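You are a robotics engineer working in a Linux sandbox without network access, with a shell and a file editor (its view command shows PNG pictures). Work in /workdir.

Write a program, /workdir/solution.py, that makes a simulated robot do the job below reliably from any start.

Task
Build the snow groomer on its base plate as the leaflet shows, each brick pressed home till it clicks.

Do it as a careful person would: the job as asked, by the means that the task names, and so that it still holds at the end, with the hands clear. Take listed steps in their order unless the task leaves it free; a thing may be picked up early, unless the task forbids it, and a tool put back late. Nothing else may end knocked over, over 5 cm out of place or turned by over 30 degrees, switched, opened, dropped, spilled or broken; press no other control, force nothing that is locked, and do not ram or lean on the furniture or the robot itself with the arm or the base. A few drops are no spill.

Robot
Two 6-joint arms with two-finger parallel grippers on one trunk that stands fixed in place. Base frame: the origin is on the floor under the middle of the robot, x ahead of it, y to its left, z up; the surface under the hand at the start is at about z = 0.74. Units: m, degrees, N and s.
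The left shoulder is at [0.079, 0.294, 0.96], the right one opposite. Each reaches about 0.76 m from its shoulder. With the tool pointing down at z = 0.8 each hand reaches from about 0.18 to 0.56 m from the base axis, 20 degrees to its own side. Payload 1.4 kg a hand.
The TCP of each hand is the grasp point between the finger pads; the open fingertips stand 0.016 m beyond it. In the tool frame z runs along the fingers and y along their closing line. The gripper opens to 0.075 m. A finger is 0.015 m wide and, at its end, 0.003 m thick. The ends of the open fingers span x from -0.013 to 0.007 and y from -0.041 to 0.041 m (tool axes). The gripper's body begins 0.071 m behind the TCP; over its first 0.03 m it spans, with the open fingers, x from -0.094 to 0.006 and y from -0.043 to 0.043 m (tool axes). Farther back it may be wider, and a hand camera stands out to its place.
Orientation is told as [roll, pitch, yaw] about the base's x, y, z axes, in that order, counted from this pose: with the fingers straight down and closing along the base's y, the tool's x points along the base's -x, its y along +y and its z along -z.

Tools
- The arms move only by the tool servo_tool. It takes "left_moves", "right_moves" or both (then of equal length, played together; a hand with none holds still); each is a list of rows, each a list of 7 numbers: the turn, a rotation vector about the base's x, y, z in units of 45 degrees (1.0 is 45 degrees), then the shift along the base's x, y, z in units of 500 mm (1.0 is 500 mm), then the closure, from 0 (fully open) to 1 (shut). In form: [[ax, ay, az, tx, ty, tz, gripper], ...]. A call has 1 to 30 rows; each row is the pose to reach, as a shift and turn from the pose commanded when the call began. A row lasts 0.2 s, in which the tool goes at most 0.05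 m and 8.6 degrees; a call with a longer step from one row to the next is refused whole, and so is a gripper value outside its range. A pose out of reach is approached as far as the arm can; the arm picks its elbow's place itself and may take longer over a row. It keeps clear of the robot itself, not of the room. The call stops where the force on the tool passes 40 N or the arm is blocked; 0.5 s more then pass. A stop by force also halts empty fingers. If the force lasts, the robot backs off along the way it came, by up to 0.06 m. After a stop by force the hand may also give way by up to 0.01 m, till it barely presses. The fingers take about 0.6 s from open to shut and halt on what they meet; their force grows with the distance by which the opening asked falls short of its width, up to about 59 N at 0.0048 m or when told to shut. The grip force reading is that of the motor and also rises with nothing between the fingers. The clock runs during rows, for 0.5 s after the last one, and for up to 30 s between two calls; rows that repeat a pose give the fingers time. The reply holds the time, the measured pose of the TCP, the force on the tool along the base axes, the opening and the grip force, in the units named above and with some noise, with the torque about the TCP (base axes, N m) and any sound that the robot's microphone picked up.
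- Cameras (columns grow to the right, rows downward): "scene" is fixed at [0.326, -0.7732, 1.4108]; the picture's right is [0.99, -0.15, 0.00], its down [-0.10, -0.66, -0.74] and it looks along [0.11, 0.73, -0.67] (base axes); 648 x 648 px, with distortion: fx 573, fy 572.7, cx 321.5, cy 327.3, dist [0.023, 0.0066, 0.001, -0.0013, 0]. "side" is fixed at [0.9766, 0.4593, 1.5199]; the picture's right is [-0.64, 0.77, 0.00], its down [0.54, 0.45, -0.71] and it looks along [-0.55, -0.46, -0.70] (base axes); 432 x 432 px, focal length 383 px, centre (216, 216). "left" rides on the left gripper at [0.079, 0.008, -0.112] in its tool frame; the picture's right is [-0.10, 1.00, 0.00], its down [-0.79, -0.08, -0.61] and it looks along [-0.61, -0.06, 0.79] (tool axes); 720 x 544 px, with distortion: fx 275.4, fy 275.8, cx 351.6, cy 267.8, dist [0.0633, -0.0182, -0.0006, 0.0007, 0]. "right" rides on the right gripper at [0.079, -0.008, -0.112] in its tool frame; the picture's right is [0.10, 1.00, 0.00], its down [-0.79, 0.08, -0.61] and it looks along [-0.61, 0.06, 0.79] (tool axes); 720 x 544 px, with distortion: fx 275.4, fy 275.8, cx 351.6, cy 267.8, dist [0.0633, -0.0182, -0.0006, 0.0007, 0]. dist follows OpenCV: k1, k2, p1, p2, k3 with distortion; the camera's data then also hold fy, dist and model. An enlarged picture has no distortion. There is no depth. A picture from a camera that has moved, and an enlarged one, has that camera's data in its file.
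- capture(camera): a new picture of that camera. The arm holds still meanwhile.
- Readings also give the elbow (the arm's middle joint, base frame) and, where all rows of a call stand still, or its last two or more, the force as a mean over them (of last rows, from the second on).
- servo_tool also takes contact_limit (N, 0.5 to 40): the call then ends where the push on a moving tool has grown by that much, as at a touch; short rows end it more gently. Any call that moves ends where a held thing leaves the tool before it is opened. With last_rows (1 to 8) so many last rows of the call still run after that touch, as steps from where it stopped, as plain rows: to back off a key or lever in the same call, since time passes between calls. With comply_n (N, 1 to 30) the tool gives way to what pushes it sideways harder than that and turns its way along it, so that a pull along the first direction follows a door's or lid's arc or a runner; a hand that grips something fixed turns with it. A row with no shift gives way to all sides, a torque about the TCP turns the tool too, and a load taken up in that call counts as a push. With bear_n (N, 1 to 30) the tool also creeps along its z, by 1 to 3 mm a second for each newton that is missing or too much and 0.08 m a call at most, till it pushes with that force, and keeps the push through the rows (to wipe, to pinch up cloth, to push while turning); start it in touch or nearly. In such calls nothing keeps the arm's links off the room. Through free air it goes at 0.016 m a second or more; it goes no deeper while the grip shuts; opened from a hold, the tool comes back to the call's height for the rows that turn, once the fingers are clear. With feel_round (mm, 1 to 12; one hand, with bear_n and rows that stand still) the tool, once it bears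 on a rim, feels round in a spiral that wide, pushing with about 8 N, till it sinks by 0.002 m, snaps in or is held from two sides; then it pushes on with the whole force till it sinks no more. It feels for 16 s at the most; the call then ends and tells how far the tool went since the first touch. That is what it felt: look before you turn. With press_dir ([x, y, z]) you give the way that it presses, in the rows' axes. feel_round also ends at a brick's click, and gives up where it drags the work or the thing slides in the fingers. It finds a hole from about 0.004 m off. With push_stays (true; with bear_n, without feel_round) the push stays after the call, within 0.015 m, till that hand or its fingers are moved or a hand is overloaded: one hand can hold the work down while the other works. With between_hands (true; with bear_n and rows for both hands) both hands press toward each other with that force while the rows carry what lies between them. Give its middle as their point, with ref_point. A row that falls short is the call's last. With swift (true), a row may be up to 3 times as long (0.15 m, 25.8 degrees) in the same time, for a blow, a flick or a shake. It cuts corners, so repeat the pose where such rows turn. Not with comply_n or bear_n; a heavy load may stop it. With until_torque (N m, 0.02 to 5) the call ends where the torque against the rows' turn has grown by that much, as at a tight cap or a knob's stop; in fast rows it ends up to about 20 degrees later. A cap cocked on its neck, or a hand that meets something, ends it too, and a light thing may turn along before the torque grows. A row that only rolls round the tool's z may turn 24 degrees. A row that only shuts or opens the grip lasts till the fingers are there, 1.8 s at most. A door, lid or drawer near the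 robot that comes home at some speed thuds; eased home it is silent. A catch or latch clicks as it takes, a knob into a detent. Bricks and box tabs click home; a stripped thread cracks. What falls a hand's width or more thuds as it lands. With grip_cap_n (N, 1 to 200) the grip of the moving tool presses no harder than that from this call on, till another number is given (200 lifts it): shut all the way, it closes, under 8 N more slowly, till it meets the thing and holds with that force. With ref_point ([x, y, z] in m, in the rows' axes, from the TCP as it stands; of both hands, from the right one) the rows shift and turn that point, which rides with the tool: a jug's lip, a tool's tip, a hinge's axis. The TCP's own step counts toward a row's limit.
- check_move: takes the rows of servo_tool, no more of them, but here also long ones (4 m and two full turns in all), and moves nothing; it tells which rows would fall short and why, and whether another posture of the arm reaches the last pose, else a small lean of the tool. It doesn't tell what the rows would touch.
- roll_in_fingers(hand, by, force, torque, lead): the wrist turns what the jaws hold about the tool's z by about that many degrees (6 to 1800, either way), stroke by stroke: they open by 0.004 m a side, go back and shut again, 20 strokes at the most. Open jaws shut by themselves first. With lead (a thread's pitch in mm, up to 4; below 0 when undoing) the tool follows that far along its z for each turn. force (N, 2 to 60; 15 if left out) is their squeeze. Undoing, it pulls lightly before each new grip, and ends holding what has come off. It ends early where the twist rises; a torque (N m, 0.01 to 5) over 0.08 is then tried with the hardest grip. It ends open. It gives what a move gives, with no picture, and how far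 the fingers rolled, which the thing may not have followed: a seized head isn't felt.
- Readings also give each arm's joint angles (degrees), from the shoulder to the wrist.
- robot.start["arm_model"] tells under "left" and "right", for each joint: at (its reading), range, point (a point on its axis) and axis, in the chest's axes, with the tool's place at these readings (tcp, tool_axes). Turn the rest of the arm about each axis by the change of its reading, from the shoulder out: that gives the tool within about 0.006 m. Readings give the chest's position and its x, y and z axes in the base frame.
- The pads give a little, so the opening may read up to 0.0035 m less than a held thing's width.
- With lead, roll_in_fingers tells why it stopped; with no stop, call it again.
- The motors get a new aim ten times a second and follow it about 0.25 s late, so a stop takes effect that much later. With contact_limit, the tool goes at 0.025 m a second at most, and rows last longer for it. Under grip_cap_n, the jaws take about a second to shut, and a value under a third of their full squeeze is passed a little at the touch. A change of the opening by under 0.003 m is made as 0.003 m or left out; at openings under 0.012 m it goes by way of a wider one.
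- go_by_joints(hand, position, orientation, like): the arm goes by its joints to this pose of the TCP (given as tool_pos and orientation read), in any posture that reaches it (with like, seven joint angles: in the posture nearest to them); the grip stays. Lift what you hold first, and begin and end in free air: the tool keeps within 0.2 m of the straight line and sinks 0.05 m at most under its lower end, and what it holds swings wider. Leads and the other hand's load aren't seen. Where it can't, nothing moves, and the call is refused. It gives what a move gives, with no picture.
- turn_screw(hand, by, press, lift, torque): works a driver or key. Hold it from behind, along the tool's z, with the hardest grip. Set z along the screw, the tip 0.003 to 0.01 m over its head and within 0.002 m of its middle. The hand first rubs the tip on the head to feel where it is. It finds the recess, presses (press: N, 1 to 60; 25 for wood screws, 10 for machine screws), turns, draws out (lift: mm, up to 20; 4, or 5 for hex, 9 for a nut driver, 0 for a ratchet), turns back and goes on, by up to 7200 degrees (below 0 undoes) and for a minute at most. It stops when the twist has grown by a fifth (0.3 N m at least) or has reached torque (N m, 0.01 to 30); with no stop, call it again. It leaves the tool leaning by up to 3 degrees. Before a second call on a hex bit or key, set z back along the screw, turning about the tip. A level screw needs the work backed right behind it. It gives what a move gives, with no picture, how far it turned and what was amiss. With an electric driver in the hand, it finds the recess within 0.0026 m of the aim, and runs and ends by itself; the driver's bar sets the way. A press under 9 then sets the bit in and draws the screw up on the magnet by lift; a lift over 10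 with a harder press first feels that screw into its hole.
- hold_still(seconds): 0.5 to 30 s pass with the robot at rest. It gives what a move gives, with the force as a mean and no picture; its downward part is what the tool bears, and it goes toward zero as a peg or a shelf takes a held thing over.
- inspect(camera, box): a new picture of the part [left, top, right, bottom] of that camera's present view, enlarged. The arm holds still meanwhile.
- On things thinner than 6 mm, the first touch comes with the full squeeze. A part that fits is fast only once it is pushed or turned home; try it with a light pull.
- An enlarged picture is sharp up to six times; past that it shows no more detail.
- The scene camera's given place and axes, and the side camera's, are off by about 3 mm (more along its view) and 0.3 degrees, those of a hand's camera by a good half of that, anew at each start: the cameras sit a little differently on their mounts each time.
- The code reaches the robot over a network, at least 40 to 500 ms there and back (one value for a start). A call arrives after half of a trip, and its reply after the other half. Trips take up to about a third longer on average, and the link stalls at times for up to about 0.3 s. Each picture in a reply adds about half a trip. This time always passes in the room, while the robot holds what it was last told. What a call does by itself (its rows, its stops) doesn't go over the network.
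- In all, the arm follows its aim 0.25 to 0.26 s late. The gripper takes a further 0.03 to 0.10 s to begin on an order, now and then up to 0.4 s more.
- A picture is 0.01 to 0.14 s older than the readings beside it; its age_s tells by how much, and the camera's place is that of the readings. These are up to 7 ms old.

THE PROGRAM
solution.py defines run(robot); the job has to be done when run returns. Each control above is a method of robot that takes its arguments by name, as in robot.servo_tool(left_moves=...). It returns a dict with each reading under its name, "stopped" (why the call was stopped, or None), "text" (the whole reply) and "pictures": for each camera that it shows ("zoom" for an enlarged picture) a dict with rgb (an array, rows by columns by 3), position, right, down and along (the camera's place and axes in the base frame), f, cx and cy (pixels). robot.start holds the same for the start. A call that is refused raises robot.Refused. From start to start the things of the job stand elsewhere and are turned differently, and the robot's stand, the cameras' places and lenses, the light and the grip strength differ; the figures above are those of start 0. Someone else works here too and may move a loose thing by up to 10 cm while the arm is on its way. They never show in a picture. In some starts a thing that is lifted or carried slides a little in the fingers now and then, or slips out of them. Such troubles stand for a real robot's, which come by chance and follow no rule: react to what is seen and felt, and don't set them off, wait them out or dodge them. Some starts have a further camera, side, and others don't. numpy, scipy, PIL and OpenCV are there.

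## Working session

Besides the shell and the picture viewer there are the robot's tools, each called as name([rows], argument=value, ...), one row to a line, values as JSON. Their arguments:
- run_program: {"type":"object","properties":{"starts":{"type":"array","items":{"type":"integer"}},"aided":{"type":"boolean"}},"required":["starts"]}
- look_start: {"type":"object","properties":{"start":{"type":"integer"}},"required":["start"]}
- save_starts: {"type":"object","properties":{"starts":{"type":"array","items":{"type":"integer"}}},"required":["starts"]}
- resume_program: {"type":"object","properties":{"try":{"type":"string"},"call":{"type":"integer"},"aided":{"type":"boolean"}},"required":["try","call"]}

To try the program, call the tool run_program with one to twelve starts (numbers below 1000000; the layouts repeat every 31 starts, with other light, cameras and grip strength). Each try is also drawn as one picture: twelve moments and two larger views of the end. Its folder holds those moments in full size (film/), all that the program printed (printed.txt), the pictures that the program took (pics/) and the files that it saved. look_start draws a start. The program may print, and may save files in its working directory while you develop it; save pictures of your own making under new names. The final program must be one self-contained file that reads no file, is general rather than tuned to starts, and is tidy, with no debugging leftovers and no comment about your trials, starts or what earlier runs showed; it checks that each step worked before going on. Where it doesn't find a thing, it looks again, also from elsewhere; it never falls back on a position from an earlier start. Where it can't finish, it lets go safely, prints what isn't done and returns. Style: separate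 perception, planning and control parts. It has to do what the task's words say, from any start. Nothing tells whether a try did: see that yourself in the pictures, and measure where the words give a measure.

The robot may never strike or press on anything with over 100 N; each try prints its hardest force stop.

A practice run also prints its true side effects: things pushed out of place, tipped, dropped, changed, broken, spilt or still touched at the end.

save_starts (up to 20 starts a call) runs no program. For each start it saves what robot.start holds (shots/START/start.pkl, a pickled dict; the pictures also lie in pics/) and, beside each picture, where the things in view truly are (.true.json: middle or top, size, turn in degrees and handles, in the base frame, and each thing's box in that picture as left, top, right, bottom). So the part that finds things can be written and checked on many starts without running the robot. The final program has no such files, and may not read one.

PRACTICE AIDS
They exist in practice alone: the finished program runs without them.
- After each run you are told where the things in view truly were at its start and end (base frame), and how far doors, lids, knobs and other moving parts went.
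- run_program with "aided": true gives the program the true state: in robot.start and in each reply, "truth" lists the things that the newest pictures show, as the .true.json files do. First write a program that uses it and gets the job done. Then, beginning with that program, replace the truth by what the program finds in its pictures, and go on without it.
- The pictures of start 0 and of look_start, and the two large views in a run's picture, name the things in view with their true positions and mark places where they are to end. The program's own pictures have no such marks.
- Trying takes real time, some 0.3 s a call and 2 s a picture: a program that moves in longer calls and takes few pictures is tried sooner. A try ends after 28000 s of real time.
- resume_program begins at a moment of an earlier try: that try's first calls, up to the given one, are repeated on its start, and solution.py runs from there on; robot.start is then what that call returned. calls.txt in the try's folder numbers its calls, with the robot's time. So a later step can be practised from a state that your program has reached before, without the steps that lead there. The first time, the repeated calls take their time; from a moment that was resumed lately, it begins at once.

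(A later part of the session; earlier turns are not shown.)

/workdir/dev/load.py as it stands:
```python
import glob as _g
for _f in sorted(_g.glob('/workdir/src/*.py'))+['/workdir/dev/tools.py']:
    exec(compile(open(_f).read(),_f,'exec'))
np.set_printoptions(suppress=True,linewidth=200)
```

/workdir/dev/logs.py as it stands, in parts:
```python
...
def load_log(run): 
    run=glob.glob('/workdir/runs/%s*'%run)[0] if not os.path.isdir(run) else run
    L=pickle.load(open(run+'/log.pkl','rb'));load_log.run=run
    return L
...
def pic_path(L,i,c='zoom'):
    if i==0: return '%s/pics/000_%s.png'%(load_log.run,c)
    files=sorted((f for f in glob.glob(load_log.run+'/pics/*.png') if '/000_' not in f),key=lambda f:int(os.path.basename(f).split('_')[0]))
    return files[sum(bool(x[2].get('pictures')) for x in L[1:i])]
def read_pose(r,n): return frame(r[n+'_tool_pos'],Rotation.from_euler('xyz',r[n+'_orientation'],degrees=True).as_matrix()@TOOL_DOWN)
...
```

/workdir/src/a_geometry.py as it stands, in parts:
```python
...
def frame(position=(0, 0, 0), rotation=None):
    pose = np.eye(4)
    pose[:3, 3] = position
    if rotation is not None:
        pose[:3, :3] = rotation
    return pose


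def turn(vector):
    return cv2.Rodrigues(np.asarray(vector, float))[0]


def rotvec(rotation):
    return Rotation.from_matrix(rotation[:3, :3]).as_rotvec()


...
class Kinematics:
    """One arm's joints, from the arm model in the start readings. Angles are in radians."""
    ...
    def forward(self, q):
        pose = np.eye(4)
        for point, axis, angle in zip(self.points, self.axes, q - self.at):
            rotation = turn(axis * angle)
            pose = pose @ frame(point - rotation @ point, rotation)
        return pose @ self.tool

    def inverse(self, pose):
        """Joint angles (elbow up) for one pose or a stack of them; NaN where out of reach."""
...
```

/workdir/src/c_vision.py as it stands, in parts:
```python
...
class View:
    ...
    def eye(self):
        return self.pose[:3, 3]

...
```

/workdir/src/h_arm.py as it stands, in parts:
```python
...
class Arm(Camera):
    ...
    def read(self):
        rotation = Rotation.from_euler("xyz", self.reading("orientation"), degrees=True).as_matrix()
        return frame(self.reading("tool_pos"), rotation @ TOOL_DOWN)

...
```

```bash
cd /workdir; cat dev/plot.py; cat > /tmp/a.py <<'EOF'
exec(open('/workdir/dev/load.py').read());exec(open('/workdir/dev/logs.py').read())
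def jac(K,q):
    F=K.forward(q);return np.array([np.r_[(K.forward(q+d)-F)[:3,3],rotvec(K.forward(q+d)[:3,:3]@F[:3,:3].T)]/1e-5 for d in np.eye(6)*1e-5]).T
def series(run,n):
    L=load_log(run)
    K=Kinematics(L[0][2]['arm_model'][n],np.array(L[0][2]['chest position']))
    C=read_pose(L[0][2],n);out=[];qc=K.inverse(C);q=qc
    for i in range(1,len(L)):
        name,a,r=L[i]
        if name!='servo_tool' or n+'_moves' not in a: continue
        if r['stopped'] or 'bear_n' in a or 'out of reach' in r['text']: break
        step=lambda P,row: frame(P[:3,3]+row[3:6]*.5,turn(np.radians(row[:3]*45))@P[:3,:3])
        rows=np.array(a[n+'_moves']);qp=K.inverse(step(C,rows[-2])) if len(rows)>1 else qc
        C=step(C,rows[-1]);R=read_pose(r,n);q0=q;q=K.inverse(R);qc0=qc;qc=K.inverse(C)
        tau=jac(K,q).T@np.r_[r[n+'_contact_force'],r[n+'_wrist_torque']]
        out.append(np.r_[i,len(rows),np.degrees(qc-qc0),np.degrees(qc-qp),np.degrees(q-q0),np.degrees(q-qc),tau])
    return np.array(out)
if __name__=='__main__':
  for run,n in(('015_start34','left'),('015_start34','right'),('015_start51','left'),('015_start51','right'),('015_start53','left'),('015_start53','right')):
    S=series(run,n)
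    if len(S)<20: continue
    S=S[2:];e=S[:,20:26];tau=S[:,26:32]
    print(run,n,len(S),'mean e',e.mean(0).round(2),'std e',e.std(0).round(2),'std tau',tau.std(0).round(2),'corr',[round(np.corrcoef(e[:,j],tau[:,j])[0,1],2) for j in range(6)],'kp',[round(np.polyfit(np.radians(e[:,j]),tau[:,j],1)[0]) for j in range(6)])
  S=series('015_start53','right')
  for s in S[:26]: print(int(s[0]),int(s[1]),' | '.join('%5.2f %5.2f %5.2f %5.2f'%(s[2+j],s[14+j],s[20+j],s[26+j]) for j in range(5)))
EOF
python3 /tmp/a.py | sed 's/np.float64//g'
```

```text
import cv2,numpy as np
COL={'white':(255,0,255),'yellow':(0,190,220),'red':(0,0,255),'orange':(0,110,255),'grey':(130,130,130),'black':(0,0,0),'blue':(255,120,0),'mat':(0,160,0)}
def scatter(sets,xr,yr,title,size=480,step=.5):
    im=np.full((size,size,3),255,np.uint8);f=lambda x,y:(int((x-xr[0])/(xr[1]-xr[0])*size),int((yr[1]-y)/(yr[1]-yr[0])*size))
    for g in np.arange(-5,5,step):
        cv2.line(im,f(g,yr[0]),f(g,yr[1]),(215,)*3);cv2.line(im,f(xr[0],g),f(xr[1],g),(215,)*3)
        cv2.putText(im,'%g'%round(g,2),(f(g,0)[0],size-4),0,.35,(0,0,0));cv2.putText(im,'%g'%round(g,2),(2,f(0,g)[1]),0,.35,(0,0,0))
    for c,(x,y) in sets.items():
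        for a,b in zip(x,y): cv2.circle(im,f(a,b),2,COL[c],-1)
    cv2.putText(im,title,(40,15),0,.5,(0,0,0));return im
015_start34 left 40 mean e [ 0.01 -0.1   0.18 -0.05 -0.02  0.18] std e [0.09 0.25 0.45 0.34 0.18 0.09] std tau [0.29 0.53 0.84 0.8  0.09 0.12] corr [(0.1), (-0.13), (0.15), (-0.25), (-0.11), (0.03)] kp [18, -16, 16, -33, -3, 2]
015_start34 right 40 mean e [ 0.01  0.04 -0.32  0.3  -0.04  0.08] std e [0.04 0.14 0.17 0.18 0.16 0.14] std tau [0.16 0.36 0.57 0.42 0.06 0.03] corr [(0.09), (0.14), (0.3), (-0.28), (0.1), (0.42)] kp [23, 21, 57, -37, 2, 4]
015_start51 left 40 mean e [ 0.01  0.01 -0.11  0.14  0.14  0.36] std e [0.04 0.2  0.37 0.28 0.05 0.13] std tau [0.3  0.55 0.82 0.76 0.09 0.12] corr [(0.2), (0.02), (-0.05), (0.13), (-0.03), (-0.4)] kp [86, 3, -6, 21, -4, -23]
015_start51 right 40 mean e [ 0.04 -0.23  0.23 -0.09  0.02  0.12] std e [0.09 0.18 0.27 0.23 0.18 0.11] std tau [0.23 0.47 0.72 0.6  0.09 0.03] corr [(0.19), (0.02), (0.03), (-0.1), (-0.07), (0.4)] kp [29, 2, 5, -16, -2, 6]
015_start53 left 40 mean e [ 0.08  0.21 -0.43  0.38  0.12  0.4 ] std e [0.05 0.32 0.6  0.42 0.05 0.15] std tau [0.3  0.58 0.91 0.84 0.09 0.13] corr [(-0.16), (-0.22), (0.2), (-0.22), (0.01), (-0.02)] kp [-51, -23, 18, -25, 1, -1]
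015_start53 right 40 mean e [ 0.1   0.22 -0.52  0.37  0.02  0.37] std e [0.05 0.16 0.23 0.21 0.14 0.08] std tau [0.2  0.45 0.78 0.67 0.07 0.03] corr [(-0.14), (0.04), (-0.37), (0.15), (0.08), (0.26)] kp [-32, 6, -71, 27, 2, 5]
1 12 -34.95 -34.79  0.16  0.16 | -31.79 -31.28  0.51 -0.10 | 23.73 23.43 -0.30 -0.66 | -6.57 -6.19  0.38 -0.48 |  0.34  0.36  0.01 -0.15
85 21 54.37 54.42  0.21  0.20 | 68.67 68.19  0.03  0.53 | -52.79 -52.72 -0.22  1.16 | -1.37 -1.97 -0.21  0.99 |  0.05 -0.01 -0.04 -0.11
87 1  0.00 -0.01  0.20 -0.02 |  0.00  0.03  0.06  0.65 |  0.00 -0.05 -0.27  1.28 |  0.00  0.02 -0.19  1.05 |  0.00 -0.00 -0.05  0.00
89 1  0.04  0.04  0.20 -0.23 | -0.24  0.03  0.33 -0.43 |  0.45  0.02 -0.69 -0.26 | -0.21  0.04  0.07 -0.03 |  0.00  0.00 -0.05  0.07
91 1 -0.09 -0.15  0.14  0.14 |  0.35  0.22  0.20  0.64 | -0.66 -0.42 -0.45  1.24 |  0.31  0.20 -0.05  1.02 | -0.00 -0.00 -0.05 -0.08
93 1 -0.10 -0.03  0.22  0.08 | -0.17 -0.06  0.31 -0.10 |  0.33  0.05 -0.73 -0.15 | -0.16  0.01  0.12 -0.10 | -0.00 -0.00 -0.04 -0.06
95 1  0.16  0.02  0.08  0.08 |  0.30  0.24  0.25  0.43 | -0.57 -0.68 -0.84  1.23 |  0.27  0.44  0.29  1.15 |  0.00  0.00 -0.05 -0.04
97 1  0.05  0.04  0.08  0.28 |  0.24  0.25  0.26  0.65 | -0.46 -0.44 -0.82  1.19 |  0.22  0.29  0.37  0.97 |  0.00  0.00 -0.05 -0.09
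99 1 -0.11 -0.07  0.12  0.12 | -0.23 -0.04  0.45 -0.17 |  0.44  0.45 -0.81 -0.35 | -0.21 -0.21  0.36 -0.30 | -0.00 -0.00 -0.05 -0.06
101 1 -0.08 -0.11  0.09  0.10 | -0.06 -0.07  0.44 -0.27 |  0.10  0.34 -0.57 -0.59 | -0.05 -0.08  0.33 -0.52 | -0.00 -0.00 -0.05 -0.05
103 8  0.00 -0.01  0.08 -0.26 |  0.00 -0.02  0.42 -0.41 |  0.00  0.03 -0.54 -0.68 |  0.00 -0.01  0.32 -0.54 |  0.00 -0.00 -0.05  0.08
105 8 -0.15 -0.16  0.07 -0.11 |  0.06 -0.10  0.26 -0.34 | -0.11  0.15 -0.28 -0.81 |  0.05 -0.05  0.22 -0.73 | -0.00 -0.00 -0.05  0.01
107 8 -0.05 -0.01  0.11  0.54 |  0.06 -0.02  0.18 -0.35 | -0.12  0.02 -0.14 -0.72 |  0.06  0.00  0.16 -0.60 | -0.00 -0.00 -0.05 -0.23
109 8  0.07  0.03  0.07 -0.48 | -0.21  0.10  0.49 -0.56 |  0.40  0.13 -0.42 -0.82 | -0.19 -0.13  0.23 -0.61 |  0.00 -0.00 -0.05  0.18
111 8 -0.04 -0.01  0.10  0.20 |  0.05 -0.02  0.42 -0.39 | -0.10  0.02 -0.30 -0.85 |  0.05  0.00  0.18 -0.73 | -0.00 -0.00 -0.05 -0.09
113 8 -0.02  0.03  0.14 -0.13 | -0.23 -0.11  0.54 -0.38 |  0.44  0.25 -0.49 -1.23 | -0.21 -0.04  0.35 -1.18 | -0.00  0.00 -0.05  0.02
115 8  0.11  0.00  0.04 -0.01 | -0.05 -0.01  0.58 -0.41 |  0.10 -0.01 -0.60 -1.02 | -0.05  0.02  0.42 -0.92 |  0.00  0.00 -0.05 -0.01
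117 8  0.13  0.11  0.02 -0.00 | -0.05 -0.17  0.46  0.07 |  0.10  0.12 -0.57 -0.72 | -0.04 -0.05  0.41 -0.88 |  0.00 -0.00 -0.05 -0.05
119 3  0.00  0.03  0.05  0.28 |  0.00 -0.28  0.18 -0.66 |  0.00 -0.01 -0.58 -0.52 |  0.00  0.09  0.50 -0.18 |  0.00 -0.00 -0.05 -0.09
121 3  0.07  0.14  0.12  0.17 |  0.00 -0.14  0.04 -0.42 | -0.01  0.17 -0.40 -0.34 |  0.00 -0.14  0.36 -0.11 |  0.00  0.00 -0.05 -0.05
123 3 -0.07 -0.19  0.01  0.01 |  0.07  0.24  0.21  0.28 | -0.14 -0.60 -0.86  0.64 |  0.07  0.35  0.65  0.59 | -0.00 -0.00 -0.05  0.02
125 3 -0.02  0.09  0.11  0.10 |  0.25  0.29  0.24 -0.34 | -0.48 -0.66 -1.04 -0.19 |  0.23  0.37  0.79  0.02 | -0.00 -0.00 -0.05 -0.05
127 3 -0.07 -0.08  0.11 -0.01 | -0.02 -0.12  0.15 -0.48 |  0.04  0.54 -0.54 -1.12 | -0.02 -0.32  0.49 -0.99 | -0.00  0.00 -0.05  0.00
129 3 -0.03 -0.11  0.04 -0.00 | -0.24 -0.15  0.24 -0.78 |  0.45  0.64 -0.35 -1.03 | -0.21 -0.39  0.31 -0.70 | -0.00  0.00 -0.05 -0.04
131 3 -0.07  0.01  0.12 -0.05 |  0.20  0.01  0.05 -0.45 | -0.37 -0.26 -0.24 -0.77 |  0.18  0.15  0.29 -0.61 | -0.00 -0.00 -0.05  0.04
133 3  0.03  0.00  0.10  0.28 | -0.45 -0.28  0.21 -0.72 |  0.85  0.50 -0.59 -0.62 | -0.40 -0.31  0.38 -0.24 |  0.00 -0.00 -0.05 -0.12
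```

```bash
cd /workdir; cat > /tmp/a.py <<'EOF'
exec(open('/workdir/dev/load.py').read());exec(open('/workdir/dev/logs.py').read())
import re
for run in('014_start34','016_start34','016_start53'):
    L=load_log(run);T=open(load_log.run+'/trace.txt').read().split('\n')
    for k,l in enumerate(T):
        if 'BUILD' in l: print(l[:60])
        if 'bear 30' in l:
            j=k-1
            while ' E ' not in T[j]: j-=1
            m=k+1
            while m<len(T) and not('STEP' in T[m] or 'MISHAP' in T[m] or 'END' in T[m]): m+=1
            for x in [T[j]]+T[k:m]:
                if ' E ' in x or 'bear 30' in x or '~' in x:
                    i=int(x[1:x.index(']')]);r=L[i][2];n='right' if r['right_grasp_force']>20 else 'left'
                    print('   ',re.sub(' +',' ',x)[:105],'T',r[n+'_wrist_torque'])
EOF
python3 /tmp/a.py
```

```text
[63] STEP BUILD grey 2x4 brick left 0/32 cost 0.2 from [0.34
[52] STEP BUILD grey 2x4 brick left 0/32 cost 0.2 from [0.34Traceback (most recent call last):
  File "/tmp/a.py", line 14, in <module>
    i=int(x[1:x.index(']')]);r=L[i][2];n='right' if r['right_grasp_force']>20 else 'left'
                                                    ~^^^^^^^^^^^^^^^^^^^^^
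KeyError: 'right_grasp_force'
```

```bash
cd /workdir; sed -i "s/r=L\[i\]\[2\];n=/r=[y[2] for y in L[:i+1] if 'right_grasp_force' in y[2]][-1];n=/" /tmp/a.py; python3 /tmp/a.py
```

```text
[63] STEP BUILD grey 2x4 brick left 0/32 cost 0.2 from [0.34
[52] STEP BUILD grey 2x4 brick left 0/32 cost 0.2 from [0.34
    [70] E -0.1 -0.1 3.0 -0.4 -0.8 0.2 | off 0.18 sc 0.75 0.85 F 3.9 -1.0 12.2 T [0.12, -0.09, -0.05]
    [71] bear 30 F 1.8 0.3 29.5  T [0.7, -0.39, -0.01]
    [72] E -0.1 -0.1 0.7 -0.6 -1.1 0.1 | off 0.17 sc 0.75 0.85 F 1.8 0.3 29.5 T [0.7, -0.39, -0.01]
    [73] ~ {} the force on the tool passed its limit at 41 N (the readings are from after the stop) T [0.38, -0.12, -0.08]
    [74] E -0.1 -0.0 0.3 -0.0 -1.1 0.2 | off 0.16 sc 0.77 0.87 F -0.5 0.3 14.6 T [0.38, -0.12, -0.08]
[99] STEP BUILD yellow 2x4 slope right 0/64 cost 0.7 from [ 
    [116] E -0.1 -0.2 3.3 0.1 0.1 -0.2 | off 0.23 sc 0.81 0.67 F -1.5 -1.3 12.3 T [-0.12, 0.03, 0.0]
    [117] bear 30 F 2.9 -2.4 30.6  T [-0.76, 0.69, -0.04]
    [118] E 0.0 -0.2 0.6 -0.0 -0.2 -0.2 | off 0.22 sc 0.81 0.88 F 2.9 -2.4 30.6 T [-0.76, 0.69, -0.04]
    [119] ~ {} the force on the tool passed its limit at 42 N (the readings are from after the stop) T [-0.55, 0.55, 0.12]
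[55] STEP BUILD grey 2x4 brick left 20/32 cost 2.5 from [0.6
    [84] E -0.1 -0.2 3.3 0.3 -0.3 0.0 | off 0.24 sc 0.65 0.79 F -1.0 0.7 10.8 T [-0.01, 0.08, 0.01]
    [85] bear 30 F -5.6 2.8 29.1 CLICK T [-0.06, 0.12, 0.04]
[88] STEP BUILD yellow 2x4 slope right 10/64 cost 2.9 from [
    [107] E 0.1 0.0 3.1 -0.1 -0.1 0.1 | off 0.12 sc 0.79 0.82 F -3.8 -1.3 10.4 T [-0.06, 0.03, 0.01]
    [108] bear 30 F -3.7 -3.0 28.4 CLICK T [-0.18, 0.13, -0.03]
[111] STEP BUILD black 2x2 slope right 0/32 cost 0.2 from [ 
    [144] E -0.2 -0.1 -0.1 -0.4 -0.3 0.1 | off 0.26 sc 0.58 0.77 F -0.5 0.5 12.3 T [-0.06, 0.13, 0.0]
    [145] bear 30 F -1.5 4.1 29.7  T [-0.29, 0.47, 0.04]
    [146] E -0.2 -0.1 -0.6 0.1 -1.7 0.1 | off 0.24 sc 0.63 0.79 F -1.5 4.1 29.7 T [-0.29, 0.47, 0.04]
    [147] ~ {} the force on the tool passed its limit at 41 N (the readings are from after the stop) heard: c T [0.22, 0.32, 0.01]
    [148] E -0.2 -0.0 -0.6 0.3 -2.0 -0.0 | off 0.16 sc 0.64 0.79 F -0.4 1.0 17.6 T [0.22, 0.32, 0.01]
[181] STEP BUILD black 2x2 slope right 0/32 cost 0.2 from [ 
[278] STEP BUILD black 2x2 slope right 10/32 cost 0.8 from [
    [329] E -0.2 -0.0 -0.3 -0.5 -1.6 -0.1 | off 0.19 sc 0.72 0.74 F 0.7 -0.2 2.9 T [0.04, -0.13, 0.04]
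    [329] bear 30 F 0.7 -0.2 2.9 CLICK T [0.04, -0.13, 0.04]
[332] STEP BUILD black 2x4 brick right 0/32 cost 0.2 from [ 
    [365] E 0.1 -0.1 0.4 -0.0 -1.8 0.0 | off 0.12 sc 0.52 0.76 F 4.1 4.2 10.2 T [-0.04, 0.4, -0.07]
    [366] bear 30 F -2.0 0.0 28.9  T [0.47, 0.32, -0.05]
    [367] E 0.1 -0.0 0.4 -0.0 -2.1 0.0 | off 0.16 sc 0.50 0.75 F -2.0 0.0 28.9 T [0.47, 0.32, -0.05]
    [368] ~ {} the force on the tool passed its limit at 40 N (the readings are from after the stop) T [0.32, 0.38, -0.03]
    [369] E 0.1 -0.0 0.4 -0.1 -1.8 0.0 | off 0.14 sc 0.52 0.76 F -0.1 0.6 15.1 T [0.32, 0.38, -0.03]
[372] STEP BUILD black 2x4 brick right 10/32 cost 0.8 from [
    [396] E 0.0 0.2 2.9 -0.3 -0.5 -0.2 | off 0.25 sc 0.56 0.55 F 2.4 2.1 8.5 T [0.07, 0.08, 0.08]
    [397] bear 30 F -0.3 -0.9 28.6 CLICK T [0.08, 0.38, 0.06]
[415] STEP BUILD yellow 1x2 brick right 0/32 cost 0.0 from [
    [460] E 0.2 0.1 0.1 0.4 -0.2 0.7 | off 0.31 sc 0.75 0.71 F -2.1 -0.8 9.7 T [0.1, -0.13, 0.02]
    [460] bear 30 F -2.1 -0.8 9.7 CLICK T [0.1, -0.13, 0.02]
[478] STEP BUILD yellow 1x2 brick right 0/32 cost 0.0 from [
    [500] E -0.0 -0.0 0.4 -0.2 0.3 0.3 | off 0.08 sc 0.73 0.70 F 3.1 1.6 11.4 T [0.06, 0.29, -0.01]
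    [500] bear 30 F 3.1 1.6 11.4 CLICK T [0.06, 0.29, -0.01]
[503] STEP BUILD red 2x6 brick right 10/32 cost 0.8 from [ 0
    [523] E 0.1 -0.1 2.8 0.1 0.1 -0.0 | off 0.15 sc 0.74 0.71 F -4.7 -2.7 10.6 T [-0.03, -0.11, -0.01]
    [524] bear 30 F -6.9 -3.2 28.8 CLICK T [-0.18, -0.54, -0.11]
[542] STEP BUILD red 2x6 brick right 10/25t cost 2.9 from [0
[555] STEP BUILD red 2x6 brick right 10/25t cost 5.2 from [0
[567] STEP BUILD red 2x6 brick right 10/25t cost 5.0 from [0
[579] STEP BUILD red 2x6 brick right 10/25t cost 5.3 from [0
```

```bash
cd /workdir; grep -n -B3 -A3 "MISHAP" runs/016_start34/trace.txt | cut -c1-140 | head -24; awk -F'[][]' '$2>=145 && $2<=330' runs/016_start53/trace.txt | grep -v "held\|model" | cut -c1-110 | awk 'NR<=70'
```

```text
38-[86]    held 0.88 -0.8 -0.6 -0.6 -0.0 0.4 -0.2
39-[88]    held 0.80 0.9 0.1 0.4 0.5 -1.4 -0.6
40-[90]       ~ {'contact_limit': 4} contact
41:[91] MISHAP something is in the way of the yellow 2x4 slope
42-[95]       ~ {'contact_limit': 4} contact
43-[99]    found  | missing 0
44-[99] STEP BUILD yellow 2x4 slope right 0/64 cost 0.7 from [ 0.55 -0.45] to [0.08 0.  ] t=178
--
55-[118]    E 0.0 -0.2 0.6 -0.0 -0.2 -0.2 | off 0.22 sc 0.81 0.88 F 2.9 -2.4 30.6
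56-[119]       ~ {} the force on the tool passed its limit at 42 N (the readings are from after the stop)
57-[120]    model 0.39 0.5 3.3 3.3 -0.7 0.1 -0.5
58:[120] MISHAP the base plate isn't where it was
59-[122]    held 0.84 0.3 0.2 -0.7 0.6 0.3 0.2
60-[124]       ~ {'contact_limit': 4} contact
61:[125] MISHAP something is in the way of the yellow 2x4 slope
62-[129]       ~ {'contact_limit': 4} contact
63:[130] MISHAP something is in the way of the yellow 2x4 slope
64-[134]       ~ {'contact_limit': 4} contact
65:[135] MISHAP something is in the way of the yellow 2x4 slope
66-[139]       ~ {'contact_limit': 4} contact
67:[140] MISHAP something is in the way of the yellow 2x4 slope
68-[141] END cpu 49
[145]    bear 30   F -1.5 4.1 29.7 
[146]    E -0.2 -0.1 -0.6 0.1 -1.7 0.1 | off 0.24 sc 0.63 0.79 F -1.5 4.1 29.7
[147]       ~ {} the force on the tool passed its limit at 41 N (the readings are from after the stop) heard: 
[148]    E -0.2 -0.0 -0.6 0.3 -2.0 -0.0 | off 0.16 sc 0.64 0.79 F -0.4 1.0 17.6
[151] STEP relay black 2x2 slope right 20/32t cost 4.7 from [ 0.583 -0.143] to [ 0.57 -0.25] t=261
[153]    near 0.79 9.1 7.4 0.9 0.4 -0.0 -1.7
[155]    near 0.76 1.0 0.1 0.1 0.0 -0.1 -0.1
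[160]       ~ {'contact_limit': 3} contact
[161] MISHAP the right hand didn't come down on the face that it aimed at
[163]    found  | missing 0
[163] STEP relay black 2x2 slope right 30/32t cost 5.0 from [ 0.592 -0.152] to [ 0.57 -0.25] t=279
[165]    near 0.81 -2.8 -1.5 2.1 0.4 -0.1 0.2
[167]    near 0.80 0.0 -0.4 0.2 0.0 -0.0 0.0
[172]       ~ {'contact_limit': 3} contact
[173]    shut 30.7 -2.0 -0.2 -0.7 0.1 -0.0 0.1
[179]       ~ {'contact_limit': 4} contact
[181] STEP BUILD black 2x2 slope right 0/32 cost 0.2 from [ 0.574 -0.25 ] to [0.032 0.032] t=304
[183]    near 0.72 -0.1 3.2 3.1 0.2 -0.0 0.5
[185]    near 0.70 0.1 0.3 -0.6 -0.1 -0.1 -0.0
[187]    shut 30.7 -0.4 -2.4 1.3 0.1 0.3 -0.4
[191]    E 1.0 0.2 21.0 -0.0 -0.4 0.8 | off 1.12 sc 0.60 0.74 F 0.3 -0.5 0.7
[193]    E -0.0 2.3 13.3 -0.2 -0.4 0.0 | off 2.27 sc 0.60 0.74 F -5.2 -2.8 0.9
[195]    E 1.1 0.1 5.1 -1.0 0.1 0.1 | off 1.14 sc 0.56 0.73 F 3.8 1.6 -0.5
[197]    E 0.6 0.8 5.6 -0.6 0.6 -0.1 | off 1.00 sc 0.58 0.75 F 4.8 2.6 -1.3
[199]    E -0.1 0.9 6.5 -0.2 0.3 -0.1 | off 0.94 sc 0.59 0.75 F 4.3 2.4 -1.1
[201]    E -1.0 2.2 7.9 0.3 0.4 -0.1 | off 2.45 sc 0.62 0.74 F -0.2 -1.3 -0.2
[202]    bear 10   F -3.7 -0.5 9.5 
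[203]    E -2.1 3.1 4.2 1.1 -0.3 0.2 | off 3.75 sc 0.60 0.74 F -3.7 -0.5 9.5
[204]       ~ {'bear_n': 20, 'feel_round': 3}  the right tool went since the first touch: [0.0002, -0.0003, -0
[204]    bear 20 {'feel_round': 3}  F 2.1 3.8 10.0 
[205]    E -1.7 3.2 4.0 1.2 -1.0 -1.5 | off 3.88 sc 0.56 0.74 F 2.1 3.8 10.0
[208]    E -1.0 3.6 3.8 1.6 -1.0 -1.3 | off 3.98 sc 0.59 0.75 F 1.1 1.4 -1.3
[210]    E -0.5 1.7 7.3 -0.0 0.5 0.2 | off 1.69 sc 0.58 0.74 F 0.2 -0.2 -0.1
[212]    E -0.6 1.8 7.1 0.3 0.3 0.0 | off 1.89 sc 0.53 0.73 F -0.6 -0.1 0.3
[214]    E -1.4 3.4 10.3 0.6 0.3 -0.1 | off 3.72 sc 0.58 0.73 F -5.0 -1.3 0.8
[215]    bear 10   F 2.6 3.0 14.0 
[216]    E -0.3 2.0 3.7 0.7 -0.3 0.1 | off 2.02 sc 0.60 0.74 F 2.6 3.0 14.0
[217]    bear 10  wipe F 4.9 2.2 11.3 
[218]    E -0.3 2.0 4.0 1.4 -0.1 0.1 | off 1.98 sc 0.60 0.73 F 4.9 2.2 11.3
[221]    E 1.0 -1.8 5.3 -0.4 -0.3 0.6 | off 2.18 sc 0.61 0.75 F 3.0 1.5 -1.1
[223]    E -0.3 1.2 9.4 -0.3 0.2 0.2 | off 1.25 sc 0.53 0.73 F -3.5 -1.7 0.2
[225]    E 0.4 -0.5 6.0 -1.1 0.2 0.3 | off 0.71 sc 0.60 0.75 F -0.9 -0.7 0.1
[227]    E 1.0 1.4 5.7 -0.8 -0.2 0.1 | off 1.70 sc 0.55 0.74 F 4.9 1.4 -1.0
[228]    bear 10   F 1.6 1.7 10.9 
[229]    E 0.2 2.3 4.0 0.3 -0.7 0.3 | off 2.23 sc 0.58 0.74 F 1.6 1.7 10.9
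[230]       ~ {'bear_n': 20, 'feel_round': 3}  the right tool went since the first touch: [-0.0002, -0.0004, 0
[230]    bear 20 {'feel_round': 3}  F -2.7 -1.5 8.0 
[231]    E 0.5 2.4 4.1 1.1 -0.7 -0.8 | off 2.62 sc 0.60 0.74 F -2.7 -1.5 8.0
[234]    E -0.8 1.1 5.9 0.8 -0.3 -0.6 | off 1.44 sc 0.56 0.73 F -0.9 -0.1 -0.5
[236]    E -0.7 0.0 8.3 -0.3 -0.2 0.2 | off 0.70 sc 0.57 0.74 F -3.7 -1.1 0.6
[237]    bear 10   F -4.0 -0.6 10.7 
[238]    E -0.1 -1.1 3.8 -0.3 -0.5 0.3 | off 1.10 sc 0.63 0.74 F -4.0 -0.6 10.7
[239]    bear 10  wipe F -5.7 1.3 11.8 
[240]    E -0.0 -1.0 3.9 -0.8 -0.7 0.3 | off 1.02 sc 0.59 0.73 F -5.7 1.3 11.8
[243]    E -0.8 1.3 4.6 -0.6 -0.4 0.1 | off 1.53 sc 0.60 0.74 F -3.3 -1.5 -0.1
[245]    E 0.7 0.9 4.8 -0.8 0.3 0.3 | off 1.10 sc 0.57 0.73 F -1.7 -1.5 -0.9
[247]    E 0.4 2.2 7.6 -0.3 0.5 0.1 | off 2.18 sc 0.56 0.74 F 6.0 2.8 -1.3
[249]    E -0.2 1.4 7.1 0.2 -0.1 -0.1 | off 1.43 sc 0.58 0.74 F 4.1 2.3 -0.8
[250]    bear 10   F 1.0 2.7 11.7 
[251]    E -0.8 2.5 4.2 1.3 -0.7 0.0 | off 2.63 sc 0.58 0.73 F 1.0 2.7 11.7
[252]       ~ {'bear_n': 20, 'feel_round': 3}  the right tool went since the first touch: [-0.0003, -0.0003, -
[252]    bear 20 {'feel_round': 3}  F -2.7 0.0 8.5 
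[253]    E -0.7 2.1 3.9 0.9 -0.8 -0.6 | off 2.27 sc 0.59 0.73 F -2.7 0.0 8.5
[256]    E -1.0 3.7 5.8 1.2 -0.5 -0.6 | off 3.93 sc 0.59 0.73 F -2.0 -0.7 -0.7
[258]    E -0.1 2.3 8.6 -0.0 0.2 0.2 | off 2.28 sc 0.62 0.74 F -3.1 -0.3 0.7
[260]    E 1.6 -0.4 5.0 -0.2 -0.1 0.1 | off 1.64 sc 0.60 0.74 F 3.0 1.0 -0.5
[262]    E -0.1 2.9 9.8 0.3 0.2 0.0 | off 2.86 sc 0.59 0.74 F -3.7 -1.4 -0.2
[263]    bear 10   F -1.6 0.7 11.9 
[264]    E 0.2 2.2 4.1 0.6 -0.3 -0.0 | off 2.21 sc 0.60 0.73 F -1.6 0.7 11.9
[265]    bear 10  wipe F 2.8 1.8 12.1 
```

```bash
cd /workdir; cat > /tmp/a.py <<'EOF'
exec(open('/workdir/dev/load.py').read());exec(open('/workdir/dev/logs.py').read())
ims=[]
for run,i in(('016_start53',394),('016_start34',120),('016_start53',523),('016_start53',548)):
    L=load_log(run);ims.append(cv2.imread(pic_path(L,i)))
cv2.imwrite('/tmp/m.png',np.vstack([np.hstack(ims[:2]),np.hstack(ims[2:])]))
EOF
python3 /tmp/a.py
```

```text
(no output)
```

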